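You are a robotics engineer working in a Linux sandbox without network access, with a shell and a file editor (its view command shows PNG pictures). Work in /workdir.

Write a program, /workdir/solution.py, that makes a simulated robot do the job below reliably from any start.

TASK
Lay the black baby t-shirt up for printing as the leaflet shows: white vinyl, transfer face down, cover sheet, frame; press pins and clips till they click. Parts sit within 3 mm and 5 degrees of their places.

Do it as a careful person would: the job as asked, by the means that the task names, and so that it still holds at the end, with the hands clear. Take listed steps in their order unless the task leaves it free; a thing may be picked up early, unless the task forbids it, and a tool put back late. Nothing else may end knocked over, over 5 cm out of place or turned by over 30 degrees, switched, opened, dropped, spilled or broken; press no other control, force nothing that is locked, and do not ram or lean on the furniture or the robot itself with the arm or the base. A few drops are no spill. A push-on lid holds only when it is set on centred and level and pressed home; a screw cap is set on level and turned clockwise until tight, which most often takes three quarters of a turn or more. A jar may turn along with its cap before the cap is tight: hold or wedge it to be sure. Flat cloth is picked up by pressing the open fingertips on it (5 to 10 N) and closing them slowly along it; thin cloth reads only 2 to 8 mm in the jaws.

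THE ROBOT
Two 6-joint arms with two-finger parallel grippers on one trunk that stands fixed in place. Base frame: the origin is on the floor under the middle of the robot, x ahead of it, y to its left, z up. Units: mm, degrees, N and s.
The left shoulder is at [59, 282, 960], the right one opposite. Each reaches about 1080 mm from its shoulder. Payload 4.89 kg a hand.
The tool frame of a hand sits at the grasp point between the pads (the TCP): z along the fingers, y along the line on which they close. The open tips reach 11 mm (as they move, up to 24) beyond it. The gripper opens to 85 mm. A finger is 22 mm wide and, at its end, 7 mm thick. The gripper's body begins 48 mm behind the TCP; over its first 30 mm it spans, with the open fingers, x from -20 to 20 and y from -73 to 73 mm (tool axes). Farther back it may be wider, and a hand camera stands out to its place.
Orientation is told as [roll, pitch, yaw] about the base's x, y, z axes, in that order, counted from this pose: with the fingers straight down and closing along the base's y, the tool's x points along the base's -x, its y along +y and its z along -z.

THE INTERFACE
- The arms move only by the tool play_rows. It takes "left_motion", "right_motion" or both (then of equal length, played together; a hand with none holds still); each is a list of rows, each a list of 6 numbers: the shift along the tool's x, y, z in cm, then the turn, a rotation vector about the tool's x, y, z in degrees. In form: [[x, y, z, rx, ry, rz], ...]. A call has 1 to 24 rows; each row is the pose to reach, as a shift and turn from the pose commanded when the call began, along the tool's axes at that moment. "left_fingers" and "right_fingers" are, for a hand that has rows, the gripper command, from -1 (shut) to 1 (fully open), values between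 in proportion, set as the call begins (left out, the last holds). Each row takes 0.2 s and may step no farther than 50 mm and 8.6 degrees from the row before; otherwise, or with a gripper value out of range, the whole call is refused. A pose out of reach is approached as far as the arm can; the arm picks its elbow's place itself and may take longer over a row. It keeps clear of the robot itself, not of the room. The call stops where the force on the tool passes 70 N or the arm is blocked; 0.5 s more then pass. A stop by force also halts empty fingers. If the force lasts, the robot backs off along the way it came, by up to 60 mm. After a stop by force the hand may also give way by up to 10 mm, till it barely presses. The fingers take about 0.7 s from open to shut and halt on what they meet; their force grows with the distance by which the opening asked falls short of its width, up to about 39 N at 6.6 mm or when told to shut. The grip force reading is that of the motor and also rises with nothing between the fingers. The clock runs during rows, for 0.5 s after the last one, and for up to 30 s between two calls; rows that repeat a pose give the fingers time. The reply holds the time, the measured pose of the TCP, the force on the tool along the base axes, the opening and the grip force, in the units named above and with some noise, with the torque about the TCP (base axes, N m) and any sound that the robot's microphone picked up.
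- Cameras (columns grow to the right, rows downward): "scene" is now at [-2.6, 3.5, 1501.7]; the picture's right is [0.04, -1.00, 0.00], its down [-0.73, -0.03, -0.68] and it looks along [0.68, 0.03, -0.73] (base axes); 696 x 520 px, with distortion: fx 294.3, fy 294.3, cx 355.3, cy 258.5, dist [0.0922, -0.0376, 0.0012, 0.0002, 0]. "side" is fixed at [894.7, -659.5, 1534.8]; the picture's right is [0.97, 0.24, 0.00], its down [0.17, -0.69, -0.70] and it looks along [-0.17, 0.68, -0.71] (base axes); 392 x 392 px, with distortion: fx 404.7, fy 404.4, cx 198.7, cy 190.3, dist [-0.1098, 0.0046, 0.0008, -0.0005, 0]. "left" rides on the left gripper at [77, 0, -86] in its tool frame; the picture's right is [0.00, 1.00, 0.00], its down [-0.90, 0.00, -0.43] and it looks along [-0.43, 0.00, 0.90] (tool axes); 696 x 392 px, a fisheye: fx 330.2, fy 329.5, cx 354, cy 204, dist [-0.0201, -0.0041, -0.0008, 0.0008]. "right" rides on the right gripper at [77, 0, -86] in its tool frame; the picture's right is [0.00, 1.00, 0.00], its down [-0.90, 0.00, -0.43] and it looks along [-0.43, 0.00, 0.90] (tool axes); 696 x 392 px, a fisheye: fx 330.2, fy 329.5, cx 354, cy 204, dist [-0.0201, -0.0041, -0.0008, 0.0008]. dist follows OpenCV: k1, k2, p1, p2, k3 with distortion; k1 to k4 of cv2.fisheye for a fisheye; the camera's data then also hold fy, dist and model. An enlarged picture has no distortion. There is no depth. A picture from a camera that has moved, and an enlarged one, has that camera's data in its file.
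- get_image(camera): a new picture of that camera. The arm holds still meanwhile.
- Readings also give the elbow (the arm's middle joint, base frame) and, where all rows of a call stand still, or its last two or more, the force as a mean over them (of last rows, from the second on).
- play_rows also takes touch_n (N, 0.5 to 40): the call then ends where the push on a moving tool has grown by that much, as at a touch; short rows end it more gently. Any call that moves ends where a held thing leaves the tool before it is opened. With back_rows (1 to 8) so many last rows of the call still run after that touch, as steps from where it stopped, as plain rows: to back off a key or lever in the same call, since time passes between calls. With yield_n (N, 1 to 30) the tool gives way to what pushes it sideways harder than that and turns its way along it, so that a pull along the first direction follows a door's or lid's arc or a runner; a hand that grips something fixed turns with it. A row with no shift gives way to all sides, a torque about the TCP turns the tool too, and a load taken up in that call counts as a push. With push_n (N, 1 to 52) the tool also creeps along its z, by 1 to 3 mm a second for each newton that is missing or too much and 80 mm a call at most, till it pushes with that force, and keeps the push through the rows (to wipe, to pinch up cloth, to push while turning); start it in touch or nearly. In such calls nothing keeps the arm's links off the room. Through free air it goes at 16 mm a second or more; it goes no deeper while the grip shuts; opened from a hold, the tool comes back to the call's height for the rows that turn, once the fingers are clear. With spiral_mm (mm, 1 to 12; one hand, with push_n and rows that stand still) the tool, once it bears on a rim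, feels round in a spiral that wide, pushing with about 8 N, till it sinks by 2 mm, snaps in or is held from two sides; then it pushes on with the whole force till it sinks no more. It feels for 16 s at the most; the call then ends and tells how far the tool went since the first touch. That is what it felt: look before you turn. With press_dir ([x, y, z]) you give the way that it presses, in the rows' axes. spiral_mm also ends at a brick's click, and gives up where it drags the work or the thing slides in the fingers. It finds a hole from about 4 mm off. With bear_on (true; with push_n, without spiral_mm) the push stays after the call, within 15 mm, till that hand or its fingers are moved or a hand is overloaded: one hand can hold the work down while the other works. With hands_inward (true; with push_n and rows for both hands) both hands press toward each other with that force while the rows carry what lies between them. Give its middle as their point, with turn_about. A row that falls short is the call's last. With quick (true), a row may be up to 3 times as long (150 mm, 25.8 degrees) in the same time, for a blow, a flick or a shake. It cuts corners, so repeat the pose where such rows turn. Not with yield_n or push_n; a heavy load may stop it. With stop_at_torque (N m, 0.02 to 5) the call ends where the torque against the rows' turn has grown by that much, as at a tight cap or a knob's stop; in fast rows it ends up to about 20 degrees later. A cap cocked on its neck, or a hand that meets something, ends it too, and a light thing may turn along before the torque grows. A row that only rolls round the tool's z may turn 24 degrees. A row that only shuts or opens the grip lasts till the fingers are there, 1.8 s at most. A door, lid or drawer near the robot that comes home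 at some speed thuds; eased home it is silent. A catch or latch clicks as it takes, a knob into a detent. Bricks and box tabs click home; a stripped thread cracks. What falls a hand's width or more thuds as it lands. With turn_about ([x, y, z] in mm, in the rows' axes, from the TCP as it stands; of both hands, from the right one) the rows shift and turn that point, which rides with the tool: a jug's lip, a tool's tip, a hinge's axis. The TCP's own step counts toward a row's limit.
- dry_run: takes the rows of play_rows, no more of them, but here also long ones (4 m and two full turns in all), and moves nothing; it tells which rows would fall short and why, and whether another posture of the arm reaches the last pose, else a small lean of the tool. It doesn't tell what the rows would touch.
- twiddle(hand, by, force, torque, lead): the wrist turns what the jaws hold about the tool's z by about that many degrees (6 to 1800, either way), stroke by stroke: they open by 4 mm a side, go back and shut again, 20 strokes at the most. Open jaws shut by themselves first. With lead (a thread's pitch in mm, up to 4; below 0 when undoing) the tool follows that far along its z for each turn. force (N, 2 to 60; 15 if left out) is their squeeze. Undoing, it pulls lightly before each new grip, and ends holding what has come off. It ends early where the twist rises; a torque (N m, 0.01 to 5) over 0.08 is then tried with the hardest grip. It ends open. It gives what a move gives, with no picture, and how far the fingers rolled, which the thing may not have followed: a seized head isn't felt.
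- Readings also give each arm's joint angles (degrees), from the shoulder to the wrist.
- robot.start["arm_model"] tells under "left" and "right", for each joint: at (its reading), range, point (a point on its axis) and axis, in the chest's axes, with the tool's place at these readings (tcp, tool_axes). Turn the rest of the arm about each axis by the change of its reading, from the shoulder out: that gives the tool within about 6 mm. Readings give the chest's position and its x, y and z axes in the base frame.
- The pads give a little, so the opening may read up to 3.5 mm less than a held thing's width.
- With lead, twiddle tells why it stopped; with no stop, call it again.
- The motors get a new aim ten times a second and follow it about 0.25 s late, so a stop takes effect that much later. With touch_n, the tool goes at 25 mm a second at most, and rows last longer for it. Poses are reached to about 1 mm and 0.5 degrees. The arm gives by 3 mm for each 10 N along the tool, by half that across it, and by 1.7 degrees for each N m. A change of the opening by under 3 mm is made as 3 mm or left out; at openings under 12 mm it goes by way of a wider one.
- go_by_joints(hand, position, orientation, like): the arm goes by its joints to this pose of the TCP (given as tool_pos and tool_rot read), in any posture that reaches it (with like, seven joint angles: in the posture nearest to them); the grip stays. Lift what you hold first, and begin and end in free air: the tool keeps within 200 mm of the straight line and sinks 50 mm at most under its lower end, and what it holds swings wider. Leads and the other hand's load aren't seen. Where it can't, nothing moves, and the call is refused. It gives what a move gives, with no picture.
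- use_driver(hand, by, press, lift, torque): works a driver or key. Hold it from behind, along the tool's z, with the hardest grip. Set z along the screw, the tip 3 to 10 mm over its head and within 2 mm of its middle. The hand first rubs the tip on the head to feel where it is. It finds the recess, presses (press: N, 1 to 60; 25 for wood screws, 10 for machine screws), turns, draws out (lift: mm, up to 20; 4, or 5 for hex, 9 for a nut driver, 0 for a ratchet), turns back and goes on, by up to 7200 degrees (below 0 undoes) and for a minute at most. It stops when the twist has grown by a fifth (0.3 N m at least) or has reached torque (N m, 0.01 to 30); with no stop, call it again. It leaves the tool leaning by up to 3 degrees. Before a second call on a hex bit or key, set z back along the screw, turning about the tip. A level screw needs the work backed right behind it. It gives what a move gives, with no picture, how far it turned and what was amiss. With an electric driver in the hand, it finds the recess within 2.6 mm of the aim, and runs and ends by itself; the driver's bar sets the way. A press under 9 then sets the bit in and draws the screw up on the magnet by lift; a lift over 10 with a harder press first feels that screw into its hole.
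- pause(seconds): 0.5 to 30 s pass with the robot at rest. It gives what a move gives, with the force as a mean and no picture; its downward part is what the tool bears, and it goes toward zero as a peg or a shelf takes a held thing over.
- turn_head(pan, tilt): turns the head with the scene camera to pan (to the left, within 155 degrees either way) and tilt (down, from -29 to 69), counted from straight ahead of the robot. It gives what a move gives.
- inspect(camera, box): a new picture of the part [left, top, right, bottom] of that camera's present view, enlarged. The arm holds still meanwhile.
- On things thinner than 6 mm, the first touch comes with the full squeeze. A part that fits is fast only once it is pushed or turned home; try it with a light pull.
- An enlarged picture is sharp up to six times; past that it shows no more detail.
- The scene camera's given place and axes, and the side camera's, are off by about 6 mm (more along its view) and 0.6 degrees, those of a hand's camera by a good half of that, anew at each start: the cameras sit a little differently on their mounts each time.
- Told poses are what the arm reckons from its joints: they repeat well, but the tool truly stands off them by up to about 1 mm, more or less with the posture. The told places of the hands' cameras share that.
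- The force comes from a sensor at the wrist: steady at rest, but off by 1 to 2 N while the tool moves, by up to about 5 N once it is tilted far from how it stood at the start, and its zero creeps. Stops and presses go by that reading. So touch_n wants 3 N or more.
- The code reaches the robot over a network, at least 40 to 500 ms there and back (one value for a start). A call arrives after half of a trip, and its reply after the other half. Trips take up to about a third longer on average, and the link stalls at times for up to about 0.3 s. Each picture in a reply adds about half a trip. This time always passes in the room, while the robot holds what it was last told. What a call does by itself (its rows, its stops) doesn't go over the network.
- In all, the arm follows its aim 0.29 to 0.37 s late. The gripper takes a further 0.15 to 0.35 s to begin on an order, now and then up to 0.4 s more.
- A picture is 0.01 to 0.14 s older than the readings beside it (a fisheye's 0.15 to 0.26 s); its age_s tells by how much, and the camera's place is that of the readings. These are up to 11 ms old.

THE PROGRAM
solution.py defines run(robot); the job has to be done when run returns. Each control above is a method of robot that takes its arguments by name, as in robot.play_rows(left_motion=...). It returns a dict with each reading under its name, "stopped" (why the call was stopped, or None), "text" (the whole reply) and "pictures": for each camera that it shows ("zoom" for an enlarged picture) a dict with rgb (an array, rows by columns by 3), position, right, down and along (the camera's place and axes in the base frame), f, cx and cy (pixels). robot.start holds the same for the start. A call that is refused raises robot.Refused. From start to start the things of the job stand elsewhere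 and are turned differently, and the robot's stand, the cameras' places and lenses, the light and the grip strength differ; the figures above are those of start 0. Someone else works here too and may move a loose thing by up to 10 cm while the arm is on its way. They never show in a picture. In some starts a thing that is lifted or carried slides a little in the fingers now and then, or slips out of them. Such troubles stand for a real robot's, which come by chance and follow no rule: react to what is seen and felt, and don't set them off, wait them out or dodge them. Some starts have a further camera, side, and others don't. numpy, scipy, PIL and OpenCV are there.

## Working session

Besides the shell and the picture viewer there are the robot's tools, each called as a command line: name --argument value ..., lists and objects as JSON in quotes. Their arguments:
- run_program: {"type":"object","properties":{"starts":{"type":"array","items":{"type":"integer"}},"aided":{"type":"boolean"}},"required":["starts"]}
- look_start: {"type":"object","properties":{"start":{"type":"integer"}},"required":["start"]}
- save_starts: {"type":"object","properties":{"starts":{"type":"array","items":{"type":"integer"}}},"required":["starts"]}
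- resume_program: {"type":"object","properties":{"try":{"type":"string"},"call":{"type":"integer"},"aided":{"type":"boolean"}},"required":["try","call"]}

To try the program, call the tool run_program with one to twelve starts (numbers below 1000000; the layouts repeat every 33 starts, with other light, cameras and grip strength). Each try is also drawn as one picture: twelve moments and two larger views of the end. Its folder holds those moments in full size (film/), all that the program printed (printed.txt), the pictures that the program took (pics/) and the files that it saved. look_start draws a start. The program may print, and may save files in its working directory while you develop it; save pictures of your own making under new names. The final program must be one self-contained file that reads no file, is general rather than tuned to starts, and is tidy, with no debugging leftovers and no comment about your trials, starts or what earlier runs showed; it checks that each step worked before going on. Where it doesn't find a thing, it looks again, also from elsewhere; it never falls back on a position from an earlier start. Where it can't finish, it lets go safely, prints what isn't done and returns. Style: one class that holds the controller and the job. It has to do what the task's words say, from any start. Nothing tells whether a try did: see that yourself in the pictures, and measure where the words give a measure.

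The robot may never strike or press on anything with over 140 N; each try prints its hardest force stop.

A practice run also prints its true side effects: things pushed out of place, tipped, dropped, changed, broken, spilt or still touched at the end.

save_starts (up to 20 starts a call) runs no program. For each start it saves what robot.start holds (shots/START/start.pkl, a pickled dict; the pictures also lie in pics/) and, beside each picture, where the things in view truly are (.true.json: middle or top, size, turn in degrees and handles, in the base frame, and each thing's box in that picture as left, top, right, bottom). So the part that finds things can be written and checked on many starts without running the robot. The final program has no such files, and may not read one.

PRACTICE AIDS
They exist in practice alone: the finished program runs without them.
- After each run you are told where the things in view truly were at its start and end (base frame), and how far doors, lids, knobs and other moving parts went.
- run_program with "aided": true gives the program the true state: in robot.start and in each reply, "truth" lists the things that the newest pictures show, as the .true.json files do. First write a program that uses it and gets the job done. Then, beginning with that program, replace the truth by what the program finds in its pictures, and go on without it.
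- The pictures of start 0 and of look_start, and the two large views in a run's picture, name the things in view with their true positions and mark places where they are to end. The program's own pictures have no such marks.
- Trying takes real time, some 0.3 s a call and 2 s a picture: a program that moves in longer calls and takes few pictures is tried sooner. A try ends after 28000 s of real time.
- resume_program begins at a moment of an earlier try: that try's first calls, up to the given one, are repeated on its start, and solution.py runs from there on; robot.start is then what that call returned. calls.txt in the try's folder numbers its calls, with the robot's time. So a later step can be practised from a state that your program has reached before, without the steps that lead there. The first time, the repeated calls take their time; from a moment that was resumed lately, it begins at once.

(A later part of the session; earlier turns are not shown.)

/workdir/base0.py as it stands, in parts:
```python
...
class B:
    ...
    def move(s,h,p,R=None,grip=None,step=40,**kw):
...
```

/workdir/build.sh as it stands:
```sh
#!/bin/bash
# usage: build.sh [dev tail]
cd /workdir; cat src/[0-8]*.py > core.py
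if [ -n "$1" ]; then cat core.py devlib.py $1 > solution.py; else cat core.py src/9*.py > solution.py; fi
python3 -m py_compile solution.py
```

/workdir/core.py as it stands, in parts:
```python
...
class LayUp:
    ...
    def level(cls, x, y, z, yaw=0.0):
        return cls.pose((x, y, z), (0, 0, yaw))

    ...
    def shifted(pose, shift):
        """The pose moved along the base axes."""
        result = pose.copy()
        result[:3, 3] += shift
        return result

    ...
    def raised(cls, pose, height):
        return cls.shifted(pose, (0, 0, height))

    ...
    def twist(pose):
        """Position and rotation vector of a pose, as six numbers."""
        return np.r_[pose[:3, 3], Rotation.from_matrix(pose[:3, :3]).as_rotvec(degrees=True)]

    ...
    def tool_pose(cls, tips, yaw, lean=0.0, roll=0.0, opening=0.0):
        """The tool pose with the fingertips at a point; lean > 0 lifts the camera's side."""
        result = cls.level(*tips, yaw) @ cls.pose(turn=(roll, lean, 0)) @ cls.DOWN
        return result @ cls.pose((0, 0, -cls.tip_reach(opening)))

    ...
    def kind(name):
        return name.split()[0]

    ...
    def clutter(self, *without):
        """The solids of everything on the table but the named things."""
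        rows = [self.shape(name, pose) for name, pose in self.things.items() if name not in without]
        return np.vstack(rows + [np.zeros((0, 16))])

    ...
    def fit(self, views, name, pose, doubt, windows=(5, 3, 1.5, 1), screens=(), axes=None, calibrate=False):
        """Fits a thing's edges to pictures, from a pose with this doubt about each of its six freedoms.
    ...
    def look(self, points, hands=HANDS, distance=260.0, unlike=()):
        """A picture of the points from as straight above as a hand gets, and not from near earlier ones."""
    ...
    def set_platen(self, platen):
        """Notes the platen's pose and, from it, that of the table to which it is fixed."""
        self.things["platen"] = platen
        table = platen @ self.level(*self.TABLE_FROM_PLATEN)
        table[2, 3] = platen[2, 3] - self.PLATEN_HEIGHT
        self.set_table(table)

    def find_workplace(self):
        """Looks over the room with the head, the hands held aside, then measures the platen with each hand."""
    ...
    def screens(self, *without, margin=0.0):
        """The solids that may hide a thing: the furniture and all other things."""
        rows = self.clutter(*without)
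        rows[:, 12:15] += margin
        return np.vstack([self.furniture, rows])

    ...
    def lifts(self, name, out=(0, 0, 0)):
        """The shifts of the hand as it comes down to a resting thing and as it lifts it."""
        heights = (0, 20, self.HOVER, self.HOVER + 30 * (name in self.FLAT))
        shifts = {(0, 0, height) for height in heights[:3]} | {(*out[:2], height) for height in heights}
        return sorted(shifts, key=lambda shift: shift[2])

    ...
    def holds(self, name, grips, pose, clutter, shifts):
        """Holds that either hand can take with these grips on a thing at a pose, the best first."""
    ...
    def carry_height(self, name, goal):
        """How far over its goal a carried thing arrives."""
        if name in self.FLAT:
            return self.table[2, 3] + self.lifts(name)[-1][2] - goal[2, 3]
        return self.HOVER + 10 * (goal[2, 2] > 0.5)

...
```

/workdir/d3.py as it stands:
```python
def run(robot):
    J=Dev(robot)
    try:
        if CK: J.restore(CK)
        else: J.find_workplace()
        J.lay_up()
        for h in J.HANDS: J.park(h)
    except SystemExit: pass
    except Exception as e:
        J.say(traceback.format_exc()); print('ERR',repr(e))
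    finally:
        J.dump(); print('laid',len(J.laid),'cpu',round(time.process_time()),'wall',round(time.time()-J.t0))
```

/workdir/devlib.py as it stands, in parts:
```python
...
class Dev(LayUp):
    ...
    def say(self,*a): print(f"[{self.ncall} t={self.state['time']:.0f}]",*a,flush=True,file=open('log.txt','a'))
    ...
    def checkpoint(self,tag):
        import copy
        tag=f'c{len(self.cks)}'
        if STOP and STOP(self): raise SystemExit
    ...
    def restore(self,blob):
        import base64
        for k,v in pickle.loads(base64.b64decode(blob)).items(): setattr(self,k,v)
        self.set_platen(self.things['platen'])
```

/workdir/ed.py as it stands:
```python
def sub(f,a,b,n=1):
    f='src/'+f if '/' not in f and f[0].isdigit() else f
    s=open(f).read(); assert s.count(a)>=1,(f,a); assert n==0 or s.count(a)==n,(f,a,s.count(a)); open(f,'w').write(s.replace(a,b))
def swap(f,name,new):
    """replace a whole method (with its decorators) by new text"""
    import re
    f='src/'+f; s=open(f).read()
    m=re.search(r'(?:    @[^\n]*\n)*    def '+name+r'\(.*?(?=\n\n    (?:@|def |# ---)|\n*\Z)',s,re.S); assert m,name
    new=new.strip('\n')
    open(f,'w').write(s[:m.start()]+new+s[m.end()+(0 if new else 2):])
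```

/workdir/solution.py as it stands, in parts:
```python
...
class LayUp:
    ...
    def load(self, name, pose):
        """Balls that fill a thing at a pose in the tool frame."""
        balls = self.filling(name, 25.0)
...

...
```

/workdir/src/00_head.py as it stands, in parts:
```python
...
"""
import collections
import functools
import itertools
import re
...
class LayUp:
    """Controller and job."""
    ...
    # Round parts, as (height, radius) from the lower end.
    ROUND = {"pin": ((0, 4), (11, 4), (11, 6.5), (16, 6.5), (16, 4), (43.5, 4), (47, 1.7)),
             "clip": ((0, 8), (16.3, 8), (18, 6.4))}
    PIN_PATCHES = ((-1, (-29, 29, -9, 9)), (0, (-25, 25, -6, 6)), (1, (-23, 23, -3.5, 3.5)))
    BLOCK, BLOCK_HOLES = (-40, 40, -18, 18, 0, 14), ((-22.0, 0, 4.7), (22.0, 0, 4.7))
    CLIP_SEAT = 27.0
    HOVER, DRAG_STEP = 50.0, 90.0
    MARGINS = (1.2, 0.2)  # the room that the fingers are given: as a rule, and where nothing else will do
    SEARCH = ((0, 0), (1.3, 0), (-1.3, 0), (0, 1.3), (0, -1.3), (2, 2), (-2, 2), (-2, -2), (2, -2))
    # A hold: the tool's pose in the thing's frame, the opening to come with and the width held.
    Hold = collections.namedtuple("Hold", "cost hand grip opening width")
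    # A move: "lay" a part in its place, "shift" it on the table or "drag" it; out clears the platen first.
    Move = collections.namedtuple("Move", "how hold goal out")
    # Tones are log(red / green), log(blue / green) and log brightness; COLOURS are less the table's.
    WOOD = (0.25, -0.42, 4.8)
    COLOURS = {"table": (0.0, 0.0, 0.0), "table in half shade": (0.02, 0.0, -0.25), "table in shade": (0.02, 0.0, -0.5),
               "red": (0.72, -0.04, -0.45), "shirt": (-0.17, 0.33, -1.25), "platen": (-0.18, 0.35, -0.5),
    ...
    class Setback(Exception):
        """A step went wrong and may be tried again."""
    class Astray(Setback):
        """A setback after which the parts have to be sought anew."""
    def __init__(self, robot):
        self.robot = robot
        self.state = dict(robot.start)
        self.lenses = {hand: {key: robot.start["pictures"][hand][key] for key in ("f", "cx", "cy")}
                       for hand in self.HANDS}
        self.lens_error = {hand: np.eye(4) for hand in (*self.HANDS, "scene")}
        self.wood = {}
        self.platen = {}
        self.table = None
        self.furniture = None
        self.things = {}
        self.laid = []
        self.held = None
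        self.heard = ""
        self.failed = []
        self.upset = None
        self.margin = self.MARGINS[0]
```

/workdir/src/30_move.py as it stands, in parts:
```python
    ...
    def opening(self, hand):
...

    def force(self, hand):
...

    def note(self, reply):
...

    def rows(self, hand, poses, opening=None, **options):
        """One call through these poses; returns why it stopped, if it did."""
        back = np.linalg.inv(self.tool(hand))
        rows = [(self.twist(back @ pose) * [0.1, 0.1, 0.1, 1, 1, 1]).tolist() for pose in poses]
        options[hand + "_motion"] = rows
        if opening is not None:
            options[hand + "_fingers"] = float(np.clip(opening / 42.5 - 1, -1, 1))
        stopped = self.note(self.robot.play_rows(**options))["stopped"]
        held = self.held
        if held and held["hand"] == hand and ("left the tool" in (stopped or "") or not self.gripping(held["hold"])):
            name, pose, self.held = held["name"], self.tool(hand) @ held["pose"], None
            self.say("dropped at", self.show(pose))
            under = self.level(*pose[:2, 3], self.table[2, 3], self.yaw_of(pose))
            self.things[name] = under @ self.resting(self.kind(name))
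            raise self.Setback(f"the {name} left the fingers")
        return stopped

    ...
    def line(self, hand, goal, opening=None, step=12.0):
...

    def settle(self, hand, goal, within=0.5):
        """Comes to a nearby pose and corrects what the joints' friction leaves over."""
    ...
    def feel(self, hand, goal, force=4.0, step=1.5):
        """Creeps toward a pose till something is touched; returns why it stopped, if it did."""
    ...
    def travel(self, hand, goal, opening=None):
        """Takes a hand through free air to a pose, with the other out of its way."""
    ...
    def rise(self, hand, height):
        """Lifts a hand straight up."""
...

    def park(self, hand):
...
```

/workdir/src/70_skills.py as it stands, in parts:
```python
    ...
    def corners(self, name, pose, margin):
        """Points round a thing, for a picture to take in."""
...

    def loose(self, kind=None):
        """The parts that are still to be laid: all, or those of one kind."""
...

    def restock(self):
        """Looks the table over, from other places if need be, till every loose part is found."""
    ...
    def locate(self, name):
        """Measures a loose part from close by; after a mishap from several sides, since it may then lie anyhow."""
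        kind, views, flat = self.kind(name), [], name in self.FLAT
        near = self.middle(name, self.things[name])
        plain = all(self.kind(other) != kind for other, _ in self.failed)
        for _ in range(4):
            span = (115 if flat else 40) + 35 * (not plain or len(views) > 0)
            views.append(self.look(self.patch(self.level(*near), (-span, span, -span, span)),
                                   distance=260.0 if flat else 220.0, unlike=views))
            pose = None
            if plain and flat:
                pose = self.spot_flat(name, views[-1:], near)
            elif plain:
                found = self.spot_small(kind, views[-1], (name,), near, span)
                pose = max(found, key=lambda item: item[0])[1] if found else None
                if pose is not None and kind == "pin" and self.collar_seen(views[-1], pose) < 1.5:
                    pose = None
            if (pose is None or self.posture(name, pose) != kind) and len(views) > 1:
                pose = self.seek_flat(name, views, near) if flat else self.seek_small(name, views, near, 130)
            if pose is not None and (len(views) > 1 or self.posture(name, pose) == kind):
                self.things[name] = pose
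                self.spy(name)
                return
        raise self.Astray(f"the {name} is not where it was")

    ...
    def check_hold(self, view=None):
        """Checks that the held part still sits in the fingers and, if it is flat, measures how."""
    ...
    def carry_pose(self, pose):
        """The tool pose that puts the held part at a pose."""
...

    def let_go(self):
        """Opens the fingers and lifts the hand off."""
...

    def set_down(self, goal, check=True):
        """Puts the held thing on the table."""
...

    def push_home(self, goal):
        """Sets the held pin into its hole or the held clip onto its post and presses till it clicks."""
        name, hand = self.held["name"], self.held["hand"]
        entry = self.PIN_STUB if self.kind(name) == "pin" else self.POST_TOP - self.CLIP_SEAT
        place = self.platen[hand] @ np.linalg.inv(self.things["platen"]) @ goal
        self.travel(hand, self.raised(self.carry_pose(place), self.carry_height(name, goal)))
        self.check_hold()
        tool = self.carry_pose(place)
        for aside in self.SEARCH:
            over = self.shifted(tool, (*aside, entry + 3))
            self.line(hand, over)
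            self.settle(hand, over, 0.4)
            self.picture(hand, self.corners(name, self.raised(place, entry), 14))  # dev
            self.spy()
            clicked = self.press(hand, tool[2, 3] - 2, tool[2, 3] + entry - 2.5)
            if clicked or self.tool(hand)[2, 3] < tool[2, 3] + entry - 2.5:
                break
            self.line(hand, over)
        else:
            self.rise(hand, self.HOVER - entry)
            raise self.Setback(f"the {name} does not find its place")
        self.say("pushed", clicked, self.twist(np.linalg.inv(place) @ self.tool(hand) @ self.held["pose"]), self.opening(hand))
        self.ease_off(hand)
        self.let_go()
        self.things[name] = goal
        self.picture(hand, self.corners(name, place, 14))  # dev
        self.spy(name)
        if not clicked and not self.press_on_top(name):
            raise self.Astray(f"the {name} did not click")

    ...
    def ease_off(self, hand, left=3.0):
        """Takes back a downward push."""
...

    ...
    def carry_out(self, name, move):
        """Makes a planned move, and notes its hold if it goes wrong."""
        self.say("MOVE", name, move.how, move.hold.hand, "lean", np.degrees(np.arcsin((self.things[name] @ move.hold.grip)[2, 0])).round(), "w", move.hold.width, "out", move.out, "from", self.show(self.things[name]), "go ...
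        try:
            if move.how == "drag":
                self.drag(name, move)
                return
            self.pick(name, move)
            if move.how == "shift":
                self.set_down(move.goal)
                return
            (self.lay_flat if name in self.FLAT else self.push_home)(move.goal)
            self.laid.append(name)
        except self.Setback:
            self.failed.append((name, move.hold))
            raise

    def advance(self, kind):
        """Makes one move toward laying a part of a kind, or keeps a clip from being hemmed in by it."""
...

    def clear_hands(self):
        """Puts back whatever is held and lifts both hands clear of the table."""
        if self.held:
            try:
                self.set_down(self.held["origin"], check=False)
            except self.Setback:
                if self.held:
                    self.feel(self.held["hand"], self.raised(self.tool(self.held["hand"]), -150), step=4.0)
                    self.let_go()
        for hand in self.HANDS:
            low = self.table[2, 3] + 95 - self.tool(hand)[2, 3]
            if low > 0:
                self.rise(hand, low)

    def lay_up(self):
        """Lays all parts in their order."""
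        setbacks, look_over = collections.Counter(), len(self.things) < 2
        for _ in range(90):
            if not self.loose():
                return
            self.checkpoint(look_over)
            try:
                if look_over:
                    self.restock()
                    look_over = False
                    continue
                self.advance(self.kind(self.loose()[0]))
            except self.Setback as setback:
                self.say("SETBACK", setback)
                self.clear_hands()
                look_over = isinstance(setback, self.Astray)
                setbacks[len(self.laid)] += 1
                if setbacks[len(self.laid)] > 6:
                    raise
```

```bash
cd /workdir && grep -hE "push" runs/026_start4[12457]/log.txt | cut -c1-150 | head -64
```

```text
[115 t=273]    push 0@8.6 5@8.5 6@7.9 8@6.5 10@6.0 12@5.3 15@4.9 17@3.9 13@0.3
[115 t=273] pushed True [ 0.26 -0.55  0.44 -0.16 -0.5   0.24] 8.0
[172 t=393]    push 0@8.7 4@8.8 4@7.1 7@6.4 10@5.5 12@5.1 14@4.4 11@0.6
[172 t=393] pushed True [ 0.28 -0.57  0.87 -0.19 -0.8   0.41] 8.0
[340 t=756]    push 2@1.0 5@0.9 9@1.0 13@0.9 17@0.8 19@-0.2
[340 t=756] pushed True [ 0.26  0.27 -0.2   0.27 -0.07  0.17] 15.9
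[372 t=817]    push 1@1.1 4@1.0 8@1.0 11@0.9 16@0.8 18@-0.1
[372 t=817] pushed True [ 0.12  0.35 -0.09  0.16 -0.15 -0.13] 15.6
[403 t=874]    push 1@1.3 4@1.2 7@1.2 11@1.1 15@1.1 19@1.0 23@1.0 25@0.3 26@-0.8
[403 t=874] pushed True [ 0.04  0.44 -0.8  -0.09 -0.21  0.07] 15.6
[440 t=944]    push 1@1.0 3@0.9 7@0.9 10@0.8 14@0.8 17@0.7 21@0.6 23@-0.4
[440 t=944] pushed True [-0.35 -0.11 -0.35 -0.38  0.17  0.07] 15.6
[132 t=288]    push -0@10.2 5@10.3 6@9.7 7@7.5 11@7.1 14@6.8 18@5.9 21@5.3 23@4.1 19@0.4
[132 t=288] pushed True [ 0.74 -0.37  0.82 -0.16 -1.1   0.04] 8.0
[190 t=400]    push 1@9.2 4@8.9 6@8.3 7@6.4 9@5.8 12@5.3 14@4.5 16@3.9 13@-0.0
[190 t=400] pushed True [ 0.64 -0.24  0.26 -0.23 -0.8  -0.14] 8.0
[455 t=951]    push -0@1.0 3@1.0 7@0.9 11@0.9 15@0.8 18@0.8 23@0.8 26@0.7 27@-1.3
[455 t=951] pushed True [ 0.05  0.06 -1.31  0.26 -0.15  0.02] 16.0
[491 t=1018]    push 1@1.3 4@1.2 7@1.2 11@1.1 14@1.0 18@1.0 22@0.9 25@0.9 28@-0.1
[491 t=1018] pushed True [-0.04 -0.18 -0.1   0.35 -0.1   0.02] 16.0
[527 t=1081]    push -0@7.1 -1@5.1 -1@3.2 -1@1.1 3@1.0 7@0.9 11@0.9 16@0.8 18@-0.2
[527 t=1081] pushed True [-0.11 -0.21 -0.19  0.09 -0.03 -0.18] 16.0
[568 t=1162]    push 1@1.1 5@1.0 9@1.0 13@0.7 16@0.7 20@0.6 24@0.6 28@0.5 29@-0.5
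[568 t=1162] pushed True [-0.4  -0.48 -0.51 -0.27 -0.16 -0.13] 15.6
[138 t=326]    push 0@10.3 5@10.2 7@9.6 9@8.9 11@7.1 14@6.7 18@5.6 20@5.2 24@4.5 19@0.8
[138 t=326] pushed True [ 0.19 -0.94  1.25 -0.01 -1.1   0.13] 8.1
[201 t=458]    push 0@9.8 5@9.7 7@8.7 7@6.8 10@6.5 14@6.0 16@5.5 19@4.7 21@4.2 22@3.9 20@0.4
[201 t=458] pushed True [ 1.65  0.14  0.94 -0.07 -1.5   0.28] 8.1
[401 t=888]    push 1@1.3 4@1.3 8@1.2 13@1.1 17@1.1 20@0.1
[401 t=888] pushed True [ 0.1  -0.26  0.1   0.    0.    0.18] 15.6
[435 t=948]    push 1@1.1 4@1.1 8@1.0 12@1.0 15@0.9 19@0.9 23@0.8 25@0.0
[435 t=948] pushed True [ 0.36 -0.34  0.    0.21 -0.06  0.18] 15.6
[482 t=1056]    push 1@0.8 4@0.8 8@0.7 12@0.7 16@0.6 20@0.6 24@0.5 27@0.2 28@-1.6
[482 t=1056] pushed True [-0.12  0.28 -1.56  0.   -0.    0.35] 16.1
[518 t=1121]    push 1@1.2 4@1.2 8@1.1 12@1.1 15@1.0 19@1.0 23@0.9 25@-0.1
[518 t=1121] pushed True [ 0.03  0.73 -0.08 -0.1  -0.1  -0.1 ] 16.1
[131 t=331]    push 1@8.8 5@8.7 7@8.3 9@7.7 10@6.1 14@5.6 16@5.1 18@4.6 15@0.5
[131 t=331] pushed True [-0.68 -1.14  0.65 -0.25 -0.5   0.12] 8.0
[172 t=429]    push 1@9.2 5@9.3 6@8.6 7@6.6 10@6.3 12@5.9 15@5.0 18@4.4 13@0.5
[172 t=429] pushed True [ 0.27 -0.13  0.92 -0.24 -1.1   0.19] 8.0
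[387 t=942]    push 3@-0.6 6@-0.6 10@-0.7 14@-0.8 18@-0.8 21@-1.9
[387 t=942] pushed True [ 0.49 -0.13 -1.9  -0.    0.   -0.08] 15.5
[418 t=1013]    push 1@0.4 4@0.3 9@0.2 13@0.2 17@0.0 19@-0.8
[418 t=1013] pushed True [-0.16 -0.25 -0.76 -0.09  0.05  0.1 ] 15.5
[455 t=1091]    push -0@3.3 0@1.6 2@1.1 6@1.0 10@1.0 13@1.0 17@0.9 20@0.9 24@0.8 27@0.8 28@-1.3
[455 t=1091] pushed True [ 0.23  0.13 -1.3   0.3  -0.    0.12] 15.5
[498 t=1190]    push 1@0.7 4@0.6 8@0.5 12@0.4 15@0.4 18@-0.5
[498 t=1190] pushed True [-0.06 -0.35 -0.48 -0.4  -0.1  -0.08] 15.5
[111 t=244]    push 1@10.2 3@10.2 6@9.4 9@7.8 12@7.0 14@6.6 18@5.6 20@5.2 17@1.6
[111 t=244] pushed True [-0.47 -0.65  1.88 -0.36 -0.7   0.04] 8.1
[174 t=383]    push 2@8.8 5@8.8 7@7.9 7@6.4 10@5.9 13@5.4 14@4.9 17@4.1 14@0.1
[174 t=383] pushed True [ 0.99 -0.06  0.52 -0.12 -1.    0.13] 8.1
[392 t=844]    push 1@0.6 4@0.6 8@0.5 12@0.4 16@0.4 20@0.2 22@-0.7
[392 t=844] pushed True [-0.4   0.07 -0.68  0.38 -0.14 -0.12] 15.6
[431 t=916]    push 1@1.3 4@1.2 8@1.2 12@1.4 14@1.3 18@1.3 22@1.2 25@1.2 27@-0.3
[431 t=916] pushed True [-0.03  0.26 -0.3   0.42 -0.33  0.2 ] 15.6
[461 t=976]    push 0@0.7 4@0.6 8@0.5 12@0.5 15@-0.4
[461 t=976] pushed True [-0.09  0.47 -0.37  0.1   0.02 -0.02] 15.6
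[490 t=1024]    push 4@0.5 7@0.4 11@0.4 13@-0.6
[490 t=1024] pushed True [ 0.68 -0.37 -0.57 -0.    0.1   0.2 ] 16.0
```

```bash
cd /workdir && python3 - <<'E'
from ed import *
sub('00_head.py','import collections\n','import collections\nimport contextlib\n')
sub('00_head.py','''        self.upset = None
''','''        self.upset = None
        self.lost_track = True
''')
sub('00_head.py','''(0, 1.3), (0, -1.3), (2, 2), (-2, 2), (-2, -2), (2, -2))''','''(0, 1.3), (0, -1.3))''')
sub('00_head.py','''SEARCH = ((0, 0), (1.3, 0), (-1.3, 0), (0, 1.3), (0, -1.3))''','''SEARCH = ((0, 0), (1.6, 0), (-1.6, 0), (0, 1.6), (0, -1.6))''')
sub('30_move.py','''        stopped = self.note(self.robot.play_rows(**options))["stopped"]
''','''        try:
            stopped = self.note(self.robot.play_rows(**options))["stopped"]
        except self.robot.Refused as refusal:
            raise self.Setback(f"a move was refused: {refusal}") from refusal
''')
sub('70_skills.py','''        plain = all(self.kind(other) != kind for other, _ in self.failed)
''','''        plain = near[2] < self.table[2, 3] + (2 if flat else 10) and all(self.kind(other) != kind for other, _ in self.failed)
''')
swap('70_skills.py','press','''
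    def press(self, hand, seat, rim):
        """Presses down ever harder toward a height of the hand, but not on what bears above the rim's; True at a click."""
        zero, self.heard = self.force(hand)[2], ""
        log = []  # dev
        if self.feel(hand, self.raised(self.tool(hand), seat - 4 - self.tool(hand)[2, 3]), 4.0, 1.0):
            for _ in range(24):
                push, height = self.force(hand)[2] - zero, self.tool(hand)[2, 3]
                log.append(f"{push:.0f}@{height - seat:.1f}")  # dev
                if self.clicked() or push > (16 if height > rim else 50) or height < seat - 8:
                    break
                self.rows(hand, [self.raised(self.tool(hand), -depth) for depth in (1.0, 2.0, 2.0)])
        self.say("   push", *log)
        return self.clicked()
''')
swap('70_skills.py','push_home','''
    def insert(self, tool, entry):
        """Feels for the place of the held pin or clip, which is home at this tool pose, and presses; True at a click."""
        name, hand = self.held["name"], self.held["hand"]
        rim = tool[2, 3] + entry - 2.5
        if not self.line(hand, self.raised(tool, entry + 22)) and not self.feel(hand, self.raised(tool, entry + 3), step=3.0):
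            for aside in self.SEARCH:
                over = self.shifted(tool, (*aside, entry + 3))
                self.line(hand, over)
                self.settle(hand, over, 0.4)
                clicked = self.press(hand, tool[2, 3], rim)
                if clicked or self.tool(hand)[2, 3] < rim:
                    return clicked
                self.line(hand, over)
        self.rise(hand, self.HOVER - entry)
        raise self.Setback(f"the {name} does not find its place")

    def push_home(self, goal):
        """Sets the held pin into its hole or the held clip onto its post and presses till it clicks."""
        name, hand = self.held["name"], self.held["hand"]
        entry = self.PIN_STUB if self.kind(name) == "pin" else self.POST_TOP - self.CLIP_SEAT
        place = self.platen[hand] @ np.linalg.inv(self.things["platen"]) @ goal
        self.travel(hand, self.raised(self.carry_pose(place), self.carry_height(name, goal)))
        self.check_hold()
        try:
            clicked = self.insert(self.carry_pose(place), entry)
            self.say("pushed", clicked, self.twist(np.linalg.inv(place) @ self.tool(hand) @ self.held["pose"]), self.opening(hand))
            self.ease_off(hand)
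            self.let_go()
        except self.Setback:
            if self.held:
                raise
            clicked = False
            self.rise(hand, self.HOVER)
        self.things[name] = goal
        if not clicked and not self.press_on_top(name, entry):
            raise self.Setback(f"the {name} did not click")
''')
swap('70_skills.py','press_on_top','''
    def press_on_top(self, name, entry):
        """Presses with the shut fingertips on a pin or clip that should stand in its place; returns whether it is home."""
        top = self.ROUND[self.kind(name)][-1][0]
        tips = [self.Hold(0.0, None, self.level(0, 0, 0, yaw) @ self.tool_pose((0, 3.7, top), 0), 0.0, 0.0)
                for yaw in range(0, 360, 20)]
        for hold in self.holds(name, tips, self.things[name], self.clutter(name), self.lifts(name))[:1]:
            hand = hold.hand
            tool = self.platen[hand] @ np.linalg.inv(self.things["platen"]) @ self.things[name] @ hold.grip
            self.travel(hand, self.raised(tool, self.HOVER), 0.0)
            self.line(hand, self.raised(tool, 18))
            self.settle(hand, self.raised(tool, 18))
            zero = self.force(hand)[2]
            home = self.press(hand, tool[2, 3], tool[2, 3] + entry - 2.5)
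            self.say("on top", home, self.force(hand)[2] - zero, self.tool(hand)[2, 3] - tool[2, 3])
            home |= self.force(hand)[2] - zero > 45 and abs(self.tool(hand)[2, 3] - tool[2, 3]) < 2.5
            self.rise(hand, self.HOVER)
            return home
        return False
''')
sub('70_skills.py','''            self.failed.append((name, move.hold))
''','''            self.failed.append((name, move.hold))
            self.upset = name
''')
swap('70_skills.py','clear_hands','''
    def clear_hands(self):
        """Puts back whatever is held, or else down where it is, and lifts both hands clear of the table."""
        with contextlib.suppress(self.Setback):
            if self.held:
                self.set_down(self.held["origin"], check=False)
        with contextlib.suppress(self.Setback):
            if self.held:
                self.feel(self.held["hand"], self.raised(self.tool(self.held["hand"]), -150), step=4.0)
                self.let_go()
        for hand in self.HANDS if self.table is not None else ():
            low = self.table[2, 3] + 95 - self.tool(hand)[2, 3]
            if low > 0:
                self.rise(hand, low)

    def review(self):
        """Looks whether every clip sits on its post, and counts those that don't as loose again."""
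        doubtful, views = [name for name in self.PARTS if self.kind(name) == "clip"], []
        while doubtful and len(views) < 3:
            views.append(self.look(np.vstack([self.corners(name, self.things[name], 8) for name in doubtful]), unlike=views))
            for name in list(doubtful):
                place = self.things[name]
                pose, share = self.fit(views[-1:], name, place, [2, 2, 0.3, 0.02, 0.02, 0.02], (3.5, 2, 1.2, 1), self.screens(name))
                self.say("review", name, round(share, 2), pose[:3, 3] - place[:3, 3])
                if share > 0.4 and np.linalg.norm(pose[:2, 3] - place[:2, 3]) < 3:
                    doubtful.remove(name)
        self.laid = [name for name in self.laid if name not in doubtful]
        if doubtful:
            raise self.Astray(f"the {doubtful[0]} is not on its post")
''')
swap('70_skills.py','lay_up','''
    def lay_up(self):
        """Lays all parts in their order; after a setback it looks again and tries anew."""
        setbacks = collections.Counter()
        for _ in range(120):
            self.checkpoint(None)
            upset, self.upset = self.upset, None
            try:
                if self.lost_track:
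                    self.restock()
                    self.lost_track = False
                elif upset:
                    self.locate(upset)
                elif self.loose():
                    self.advance(self.kind(self.loose()[0]))
                else:
                    self.review()
                    return
            except self.Setback as setback:
                self.say("SETBACK", setback)
                self.clear_hands()
                self.lost_track |= isinstance(setback, self.Astray)
                setbacks[len(self.laid)] += 1
                if setbacks[len(self.laid)] > 8:
                    raise
        raise self.Setback("it took too many moves")

    def work(self):
        """Does the job or tells what is left of it, and takes the hands away."""
        try:
            self.find_workplace()
            self.lay_up()
            print("The shirt is laid up; pins and clips have clicked home.")
        except self.Setback as setback:
            print(f"Not done: {', '.join(self.loose()) or 'the last look'}, since {setback}.")
        finally:
            self.clear_hands()
            for hand in self.HANDS:
                with contextlib.suppress(self.Setback):
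                    self.park(hand)
''')
open('src/90_run.py','w').write('''

def run(robot):
    LayUp(robot).work()
''')
sub('./devlib.py',"self.set_platen(self.things['platen'])","self.set_platen(self.things['platen']); self.lost_track=len(self.things)<2")
E
tail -c 300 src/70_skills.py; tail -c 200 src/60_plan.py; ./build.sh d3.py; cat ck.py lg.sh; python3 -m pyflakes core.py 2>&1 | head
```

```text
ept self.Setback as setback:
            print(f"Not done: {', '.join(self.loose()) or 'the last look'}, since {setback}.")
        finally:
            self.clear_hands()
            for hand in self.HANDS:
                with contextlib.suppress(self.Setback):
                    self.park(hand)
       if not any(hold.cost < 30 for hold in self.holds(name, self.grips("clip", False), self.things[name],
                                                                 stack, self.lifts(name)))]
# usage: ck.py run tag  -> appends CK to solution.py, prints the call number
import sys,pickle,base64,re
run,tag=sys.argv[1:3]; t,st=pickle.load(open(f'runs/{run}/log.pkl','rb'))['cks'][tag]
open('solution.py','a').write(f"\nCK={base64.b64encode(pickle.dumps(st))!r}\n")
print(t); L=open(f'runs/{run}/calls.txt').read().split('\n')
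for l in L:
    m=re.findall(r'[\d.]+',l)
    if len(m)>1 and abs(float(m[1])-t)<1.5: print(l[:100])
#!/bin/bash
# usage: lg.sh runprefix pattern
for d in runs/$1_*; do echo "== $d"; grep -E "$2" $d/log.txt | sed 's/ from \[.*//' | cut -c1-${3:-150}; done
python3.13: No module named pyflakes
```

```bash
cd /workdir && ./build.sh d3.py && echo 'STOP=lambda J: J.ncall>1100' >> solution.py
```

```text
(no output)
```

run_program --starts '[43,46,48,49]' --aided true

```text
start 43: the program ran to its end; ended at 1281 s after 577 calls; force stops 0; side effects: none; picture: runs/031_start43/film.png
truly, at the start (base frame, mm): silicone pad middle [727.0, 267.0, 732.0], turned -92.0 degrees; black baby t-shirt middle [925.0, 282.0, 735.0], turned -93.0 degrees; white vinyl sheet middle [771.0, -152.0, 729.0], turned -85.0 degrees; sunrise transfer card middle [919.0, -190.0, 729.0], turned -87.0 degrees; brown cover sheet middle [627.0, -188.0, 729.0], turned -87.0 degrees; hold-down frame middle [915.0, 33.0, 732.0], turned 89.0 degrees; register pin middle [740.0, 175.0, 726.0], turned -82.0 degrees; register pin middle [596.0, 347.0, 726.0], turned 136.0 degrees; push clip middle [762.0, 381.0, 729.0], turned 21.0 degrees; push clip middle [654.0, 114.0, 729.0], turned -105.0 degrees; push clip middle [579.0, 42.0, 729.0], turned -125.0 degrees; push clip middle [581.0, 121.0, 729.0], turned -26.0 degrees; pin block middle [600.0, 265.0, 727.0], turned -90.0 degrees; microfibre cloth middle [732.0, 602.0, 903.0], its own corners [[608.0, 472.0, 903.0], [852.0, 476.0, 904.0], [850.0, 723.0, 903.0], [607.0, 719.0, 904.0]], 100% lying open; grooved post middle [850.0, -382.0, 802.0], turned -90.0 degrees; sponge middle [910.0, 490.0, 916.0]
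truly, at the end (base frame, mm): silicone pad middle [757.0, 49.0, 755.0], turned -90.0 degrees; black baby t-shirt middle [760.0, 49.0, 764.0], turned -90.0 degrees; white vinyl sheet middle [722.0, 50.0, 771.0], turned -90.0 degrees; sunrise transfer card middle [723.0, 49.0, 772.0], turned -90.0 degrees; brown cover sheet middle [722.0, 49.0, 773.0], turned -90.0 degrees; hold-down frame middle [732.0, 49.0, 777.0], turned 90.0 degrees; register pin middle [732.0, 123.0, 756.0], turned -148.0 degrees; register pin middle [732.0, -23.0, 756.0], turned -124.0 degrees; push clip middle [775.0, 142.0, 778.0], turned 7.0 degrees; push clip middle [775.0, -42.0, 778.0], turned 29.0 degrees; push clip middle [689.0, -42.0, 778.0], turned 145.0 degrees; push clip middle [689.0, 142.0, 778.0], turned -119.0 degrees; pin block middle [600.0, 265.0, 727.0], turned -90.0 degrees; microfibre cloth middle [732.0, 602.0, 903.0], its own corners [[608.0, 472.0, 903.0], [852.0, 476.0, 904.0], [850.0, 723.0, 903.0], [607.0, 719.0, 904.0]], 100% lying open
truly, parts that move: right double base unit door turns from 0 (shut) to 108 (open) degrees: 0 at the start, 0 to 0 on the way, 0 at the end; small spray bottle trigger turns from 0 (shut) to 20 (open) degrees: -0 at the start, -0 to -0 on the way, -0 at the end
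laid 12 cpu 93 wall 1198

start 46: the program ran to its end; ended at 1053 s after 528 calls; force stops 0; side effects: none; picture: runs/031_start46/film.png
truly, at the start (base frame, mm): silicone pad middle [791.0, 224.0, 732.0], turned -10.0 degrees; black baby t-shirt middle [985.0, 206.0, 735.0], turned -90.0 degrees; white vinyl sheet middle [838.0, -229.0, 729.0], turned -86.0 degrees; sunrise transfer card middle [980.0, -222.0, 729.0], turned -91.0 degrees; brown cover sheet middle [694.0, -230.0, 729.0], turned -92.0 degrees; hold-down frame middle [945.0, -4.0, 732.0], turned -78.0 degrees; register pin middle [669.0, 303.0, 726.0], turned 69.0 degrees; register pin middle [666.0, 108.0, 726.0], turned 158.0 degrees; push clip middle [609.0, 104.0, 729.0], turned -106.0 degrees; push clip middle [603.0, -210.0, 729.0], turned 10.0 degrees; push clip middle [704.0, -7.0, 729.0], turned -86.0 degrees; push clip middle [623.0, -92.0, 729.0], turned 29.0 degrees; pin block middle [650.0, 215.0, 727.0], turned -90.0 degrees; microfibre cloth middle [782.0, 552.0, 903.0], its own corners [[658.0, 422.0, 903.0], [902.0, 426.0, 904.0], [900.0, 673.0, 903.0], [657.0, 669.0, 904.0]], 100% lying open; sponge middle [960.0, 440.0, 916.0]
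truly, at the end (base frame, mm): silicone pad middle [806.0, 0.0, 755.0], turned -90.0 degrees; black baby t-shirt middle [811.0, 0.0, 764.0], turned -90.0 degrees; white vinyl sheet middle [772.0, 0.0, 771.0], turned -90.0 degrees; sunrise transfer card middle [773.0, 0.0, 772.0], turned -90.0 degrees; brown cover sheet middle [772.0, 0.0, 773.0], turned -90.0 degrees; hold-down frame middle [782.0, 0.0, 777.0], turned -90.0 degrees; register pin middle [782.0, 73.0, 756.0], turned 15.0 degrees; register pin middle [782.0, -73.0, 756.0], turned -90.0 degrees; push clip middle [739.0, -92.0, 778.0], turned -152.0 degrees; push clip middle [739.0, 92.0, 778.0], turned -18.0 degrees; push clip middle [825.0, -92.0, 778.0], turned 61.0 degrees; push clip middle [825.0, 92.0, 778.0], turned -65.0 degrees; microfibre cloth middle [782.0, 552.0, 903.0], its own corners [[658.0, 422.0, 903.0], [902.0, 426.0, 904.0], [900.0, 673.0, 903.0], [657.0, 669.0, 904.0]], 100% lying open; pin block middle [650.0, 215.0, 727.0], turned -90.0 degrees
truly, parts that move: right double base unit door turns from 0 (shut) to 108 (open) degrees: 0 at the start, 0 to 0 on the way, 0 at the end; small spray bottle trigger turns from 0 (shut) to 20 (open) degrees: -0 at the start, -0 to -0 on the way, -0 at the end
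laid 12 cpu 69 wall 1029

start 48: the program ran to its end; ended at 1100 s after 471 calls; force stops 0; side effects: none; picture: runs/031_start48/film.png
truly, at the start (base frame, mm): silicone pad middle [720.0, 207.0, 732.0], turned -86.0 degrees; black baby t-shirt middle [984.0, 250.0, 735.0], turned -84.0 degrees; white vinyl sheet middle [786.0, -222.0, 729.0], turned -88.0 degrees; sunrise transfer card middle [926.0, -222.0, 729.0], turned -87.0 degrees; brown cover sheet middle [647.0, -212.0, 729.0], turned -89.0 degrees; hold-down frame middle [889.0, 20.0, 732.0], turned -87.0 degrees; register pin middle [621.0, -41.0, 726.0], turned 98.0 degrees; register pin middle [741.0, 119.0, 726.0], turned 180.0 degrees; push clip middle [828.0, 313.0, 729.0], turned 20.0 degrees; push clip middle [574.0, 12.0, 729.0], turned 65.0 degrees; push clip middle [605.0, 87.0, 729.0], turned 60.0 degrees; push clip middle [604.0, 284.0, 729.0], turned -30.0 degrees; pin block middle [600.0, 215.0, 727.0], turned -90.0 degrees; sponge middle [910.0, 440.0, 916.0]; microfibre cloth middle [732.0, 552.0, 903.0], its own corners [[608.0, 422.0, 903.0], [852.0, 426.0, 904.0], [850.0, 673.0, 903.0], [607.0, 669.0, 904.0]], 100% lying open; grooved post middle [850.0, -432.0, 802.0], turned -90.0 degrees
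truly, at the end (base frame, mm): silicone pad middle [757.0, 0.0, 755.0], turned -90.0 degrees; black baby t-shirt middle [761.0, 0.0, 764.0], turned -90.0 degrees; white vinyl sheet middle [723.0, 0.0, 771.0], turned -90.0 degrees; sunrise transfer card middle [723.0, 0.0, 772.0], turned -90.0 degrees; brown cover sheet middle [722.0, -1.0, 773.0], turned -90.0 degrees; hold-down frame middle [733.0, -1.0, 777.0], turned 90.0 degrees; register pin middle [732.0, -73.0, 756.0], turned -91.0 degrees; register pin middle [732.0, 73.0, 756.0], turned -108.0 degrees; push clip middle [775.0, 92.0, 778.0], turned -40.0 degrees; push clip middle [689.0, -92.0, 778.0], turned 51.0 degrees; push clip middle [689.0, 92.0, 778.0], turned 30.0 degrees; push clip middle [775.0, -92.0, 778.0], turned -121.0 degrees; microfibre cloth middle [732.0, 552.0, 903.0], its own corners [[608.0, 422.0, 903.0], [852.0, 426.0, 904.0], [850.0, 673.0, 903.0], [607.0, 669.0, 904.0]], 100% lying open; pin block middle [600.0, 215.0, 727.0], turned -90.0 degrees
truly, parts that move: small spray bottle trigger turns from 0 (shut) to 20 (open) degrees: -0 at the start, -0 to -0 on the way, -0 at the end; right double base unit door turns from 0 (shut) to 108 (open) degrees: 0 at the start, 0 to 0 on the way, 0 at the end
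laid 12 cpu 67 wall 1016

start 49: the program ran to its end; ended at 1062 s after 450 calls; force stops 0; side effects: none; picture: runs/031_start49/film.png
truly, at the start (base frame, mm): silicone pad middle [800.0, 164.0, 732.0], turned -89.0 degrees; black baby t-shirt middle [989.0, 160.0, 735.0], turned 90.0 degrees; white vinyl sheet middle [840.0, -281.0, 729.0], turned -86.0 degrees; sunrise transfer card middle [980.0, -272.0, 729.0], turned -91.0 degrees; brown cover sheet middle [687.0, -266.0, 729.0], turned -83.0 degrees; hold-down frame middle [962.0, -56.0, 732.0], turned -78.0 degrees; register pin middle [681.0, 30.0, 726.0], turned 39.0 degrees; register pin middle [684.0, 280.0, 726.0], turned -69.0 degrees; push clip middle [811.0, 261.0, 729.0], turned 59.0 degrees; push clip middle [655.0, 97.0, 729.0], turned 67.0 degrees; push clip middle [696.0, -66.0, 729.0], turned -101.0 degrees; push clip middle [623.0, -82.0, 729.0], turned 143.0 degrees; microfibre cloth middle [782.0, 502.0, 903.0], its own corners [[658.0, 372.0, 903.0], [902.0, 376.0, 904.0], [900.0, 623.0, 903.0], [657.0, 619.0, 904.0]], 100% lying open; pin block middle [650.0, 165.0, 727.0], turned -90.0 degrees; sponge middle [960.0, 390.0, 916.0]
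truly, at the end (base frame, mm): silicone pad middle [806.0, -50.0, 755.0], turned -90.0 degrees; black baby t-shirt middle [811.0, -51.0, 764.0], turned -91.0 degrees; white vinyl sheet middle [772.0, -50.0, 771.0], turned -90.0 degrees; sunrise transfer card middle [773.0, -51.0, 772.0], turned -90.0 degrees; brown cover sheet middle [772.0, -50.0, 773.0], turned -90.0 degrees; hold-down frame middle [782.0, -50.0, 777.0], turned -90.0 degrees; register pin middle [782.0, 23.0, 756.0], turned -165.0 degrees; register pin middle [782.0, -123.0, 756.0], turned -89.0 degrees; push clip middle [825.0, -142.0, 778.0], turned -61.0 degrees; push clip middle [825.0, 42.0, 778.0], turned -23.0 degrees; push clip middle [739.0, -142.0, 778.0], turned -72.0 degrees; push clip middle [739.0, 42.0, 778.0], turned 114.0 degrees; microfibre cloth middle [782.0, 502.0, 903.0], its own corners [[658.0, 372.0, 903.0], [902.0, 376.0, 904.0], [900.0, 623.0, 903.0], [657.0, 619.0, 904.0]], 100% lying open
truly, parts that move: right double base unit door turns from 0 (shut) to 108 (open) degrees: 0 at the start, 0 to 0 on the way, 0 at the end
laid 12 cpu 57 wall 1005
```

```bash
cd /workdir; ./lg.sh 031 "SETBACK|dropped|seek|cand|review|hidden|on top|Traceback|>>.*(left|stop)" 170 | grep -v "touch" | head -90
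```

```text
== runs/031_start43
[115 t=271] SETBACK the fingers missed the pin 1
[122 t=292]    cand 0.0 0.2 [715.69 314.34 726.1 ] 3.0974228
[122 t=292]    cand 0.0 -0.07 [717.54 313.47 726.1 ] 3.3704221
[127 t=304]    cand 0.0 0.19 [716.19 314.57 726.1 ] 3.3708081
[127 t=304]    cand 0.0 0.21 [715.63 314.18 726.1 ] 3.9132488
[127 t=304]    cand 14.0 -0.0 [621.98 273.43 740.1 ] 0.9334727
[127 t=304]    cand 14.0 -0.0 [621.99 275.48 740.1 ] 0.89809376
[161 t=386]    cand 0.0 0.28 [740.46 175.19 726.1 ] 1.5934718
[161 t=386]    cand 0.0 0.19 [740.62 174.2  726.1 ] 2.7447314
[161 t=386]    cand 27.2 -0.0 [764.16 117.79 753.3 ] 0.993037
[161 t=386]    cand 27.2 -0.0 [754.32 117.61 753.3 ] 0.9806624
[161 t=386]    cand 27.2 -0.0 [786.89 114.15 753.3 ] 0.9371563
[161 t=386]    cand 27.2 -0.0 [777.6  114.14 753.3 ] 0.9695245
[161 t=386]    cand 27.2 -0.0 [760.47 114.15 753.3 ] 0.9467857
[161 t=386]    cand 27.2 -0.01 [798.02 114.15 753.3 ] 1.858377
[183 t=442]    cand 0.0 0.22 [690.35 274.53 726.1 ] 3.395394
[183 t=442]    cand 0.0 0.19 [690.45 274.63 726.1 ] 4.319212
[183 t=442]    cand 14.0 -0.0 [622.81 253.16 740.1 ] 0.9212688
[236 t=542] on top True 15.700000000000001 1.2786711000508149
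[455 t=993]    >> heard: thud | stopped in row 19 (left hand): the held thing left the tool; the commanded pose is now the measured one 0.0 84.8
[455 t=993] dropped at [ 783.  256.  801. -128.    0.]
[455 t=993] SETBACK the clip 3 left the fingers
[459 t=1000]    cand 0.0 0.29 [807.55 296.63 729.3 ] 
[459 t=1000]    cand 0.0 0.29 [806.92 297.2  729.3 ] 
[463 t=1009]    cand 0.0 0.35 [652.49 112.3  729.3 ] 
[463 t=1009]    cand 0.0 0.34 [653.92 113.54 729.3 ] 
[463 t=1009]    cand 22.0 -0.06 [655.16 116.53 751.3 ] 
[504 t=1097]    cand 0.0 0.12 [807.71 295.31 729.3 ] 
[504 t=1097]    cand 0.0 0.15 [806.57 296.8  729.3 ] 
[529 t=1178]    cand 0.0 0.38 [665.89 275.99 729.3 ] 
[529 t=1178]    cand 0.0 0.38 [666.88 274.97 728.3 ] 
[547 t=1223]    cand 0.0 0.41 [690.5  275.84 729.3 ] 
[547 t=1223]    cand 0.0 0.41 [690.03 274.97 729.3 ] 
[575 t=1273] review clip 1 0.83 [ 0.33 -0.08  0.  ]
[575 t=1273] review clip 2 0.77 [ 0.19 -0.29 -0.  ]
[575 t=1273] review clip 3 0.88 [ 0.07 -0.12  0.  ]
[575 t=1273] review clip 4 0.88 [-0.29 -0.01  0.  ]
== runs/031_start46
[159 t=350]    >> stopped in row 9 (left hand): the held thing left the tool; the commanded pose is now the measured one 0.0 20.5
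[159 t=350] dropped at [737. 195. 778.  49.  95.]
[159 t=350] SETBACK the pin 2 left the fingers
[165 t=361]    cand 0.0 0.19 [735.22 184.51 725.72] 2.5281975
[165 t=361]    cand 0.0 0.29 [735.05 184.57 725.72] 3.4936137
[170 t=372]    cand 0.0 0.2 [734.57 184.74 725.72] 2.5336149
[170 t=372]    cand 0.0 0.2 [734.87 184.38 725.72] 2.9024308
[231 t=487] on top True 13.600000000000001 1.1638860250386642
[526 t=1046] review clip 1 0.7 [-0.73  0.93 -0.  ]
[526 t=1046] review clip 2 0.86 [-0.29  0.99  0.01]
[526 t=1046] review clip 3 0.64 [-0.42  0.85 -0.  ]
[526 t=1046] review clip 4 0.88 [-0.52  1.11  0.01]
== runs/031_start48
[469 t=1091] review clip 1 0.81 [-0.03  0.36 -0.  ]
[469 t=1091] review clip 2 0.88 [-0.22  0.24  0.  ]
[469 t=1091] review clip 3 0.73 [-0.27 -0.06  0.  ]
[469 t=1091] review clip 4 0.86 [-1.07  0.25 -0.01]
== runs/031_start49
[448 t=1053] review clip 1 0.61 [0.28 0.35 0.  ]
[448 t=1053] review clip 2 0.52 [-0.36  0.11  0.  ]
[448 t=1053] review clip 3 0.84 [-0.41  0.26  0.  ]
[448 t=1053] review clip 4 0.8 [0.32 0.11 0.  ]
```

```bash
cd /workdir && grep -E "^\[(9[0-9]|1[01][0-9]|19[0-9]|2[0-3][0-9]) " runs/031_start43/log.txt | cut -c1-210 | grep -v cand; echo; grep -E "^\[(19[0-9]|2[0-3][0-9]) " runs/031_start46/log.txt | cut -c1-210
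```

```text
[90 t=205] remeasure pin 1 0.45 [ 0.09  0.67 -0.96 -0.1  -0.   -0.01]
[92 t=212] down True [ 0.06 -0.49 -1.32] [ 0.3 -0.6  2. ]
[93 t=214] width 7.9 38.7 [ 0.3 -0.5  2.3]
[95 t=217] lifted 7.9 [ 1.2 -0.5  0.3] [0.07, 0.13, 0.04]
[100 t=235] set down [ 0.15 -0.45 -0.2 ]
[102 t=238] == c3 1
[104 t=242]    pin 0.0 0.88 0.99 [691.74 249.64 720.3 ]
[104 t=242]       true-model pin 1 [-1.2  1.2 -0.1] tilt 95 95 yaw -60.0 -121
[104 t=242] MOVE pin 1 lay right lean 40.0 w 8.0 out [0. 0. 0.] from [ 705.  270.  728. -121.   95.] goal [732. -23. 731.  90.   0.]
[108 t=257] remeasure pin 1 0.5 [-0.  -1.3  0.   0.  -0.   0. ]
[113 t=269] down True [-0.23  0.04 -1.53] [ 0.7 -1.7  1.1]
[114 t=270] width 0.0 27.6 [ 0.6 -1.4  0.7]
[115 t=271] SETBACK the fingers missed the pin 1
[116 t=273] == c4 1
[192 t=465] down True [-0.21 -0.18 -1.13] [0.1 0.2 1.5]
[193 t=466] width 7.9 38.5 [ 0.3 -0.3  1.3]
[195 t=470] lifted 7.9 [0.8 0.1 0. ] [-0.01, 0.11, 0.07]
[221 t=512]    push -0@9.0 2@9.0 6@8.8 9@8.2 9@6.3 13@6.0 16@5.6 21@4.7 23@4.2 24@2.2 24@0.7 24@-0.9 24@-2.7 25@-4.7 27@-6.3 30@-6.6 34@-6.8 39@-6.9 43@-7.1 47@-7.3 51@-7.4
[221 t=512] pushed False [-0.79 -1.6  -6.37 -1.49 -2.62  0.49] 7.9
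[236 t=542]    >> heard: snap 0.0 84.8
[236 t=542]    push 0@3.1 4@3.0 8@2.9 11@2.8 15@2.7 16@1.3
[236 t=542] on top True 15.700000000000001 1.2786711000508149
[237 t=544] == c8 3
[239 t=550]       true-model shirt [-0.   0.3 -0.3] tilt 0 0 yaw -93.0 -93
[239 t=550] MOVE shirt drag left lean -12.0 w 0.0 out [0. 0. 0.] from [897. 283. 720. -93.   0.] goal [810. 260. 720. -93.   0.]

[212 t=445]    push 0@10.6 4@10.5 6@10.1 8@9.2 9@7.6 12@7.1 14@7.0 18@6.4 21@5.8 22@3.5 22@1.6 22@-0.3 21@-2.3 22@-4.3 23@-5.4 27@-5.7 29@-6.6 32@-6.7 36@-6.8 40@-7.0 44@-7.1 48@-7.2 50@-7.3 54@-7.4
[212 t=445] pushed False [-0.29 -1.45 -6.21 -1.54 -2.85  0.9 ] 8.0
[231 t=487]    >> heard: snap 0.0 20.5
[231 t=487]    push -0@3.1 3@3.0 6@2.9 10@2.9 13@2.8 14@1.2
[231 t=487] on top True 13.600000000000001 1.1638860250386642
[232 t=489] == c7 3
[234 t=495]       true-model shirt [0.1 0.8 0.1] tilt 0 0 yaw -90.0 -90
[234 t=495] MOVE shirt drag left lean -36.0 w 0.0 out [0. 0. 0.] from [956. 205. 720. -90.   0.] goal [868. 221. 720. -90.   0.]
[236 t=501] remeasure shirt 0.83 [-0.22 -0.16 -0.47 -0.    0.   -0.08]
```

```bash
cd /workdir && python3 - <<'E'
from ed import *
sub('70_skills.py','height < seat - 8:','height < seat - 3.5:')
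E
cat > d7.py <<'E'
P={'flat':.25,'pin':.3,'clip':.3}; MAXD=4
class Inj(Dev):
    drops=0; plan=None
    def pick(self,name,move):
        self.plan=None; super().pick(name,move)
        if not hasattr(self,'rng'): self.rng=np.random.default_rng(int(abs(self.platen['left'][0,3]*1000))%100000)
        if self.drops<MAXD and self.rng.random()<P.get(self.kind(name),P['flat']): self.plan=self.rng.uniform(0.05,1.15)
    def follow(self,hand,path,opening=None):
        if self.held and self.plan is not None and self.held['hand']==hand:
            share,self.plan=self.plan,None; path=np.asarray(path); k=min(int(len(path)*share),len(path)-1); self.drops+=1
            if k: super().follow(hand,path[:k])
            self.say('INJECT',self.held['name'],round(share,2))
            self.rows(hand,list(path[k:k+4])+[path[min(k+3,len(path)-1)]]*2,self.held['hold'].opening)
        return super().follow(hand,path,opening)
Dev=Inj
E
cat d3.py d7.py > /tmp/d37.py; ./build.sh /tmp/d37.py && echo 'STOP=lambda J: J.ncall>1300' >> solution.py; rm -rf src_bak2; cp -r src src_bak2
cat > ok.py <<'E'
# summary of the last truth that the dev log holds
import sys,glob,pickle,numpy as np
for r in sorted(glob.glob(f'runs/{sys.argv[1]}_*')):
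    L=pickle.load(open(r+'/log.pkl','rb')); print(r,len(L['laid']),len(L['views']))
E
```

```text
(no output)
```

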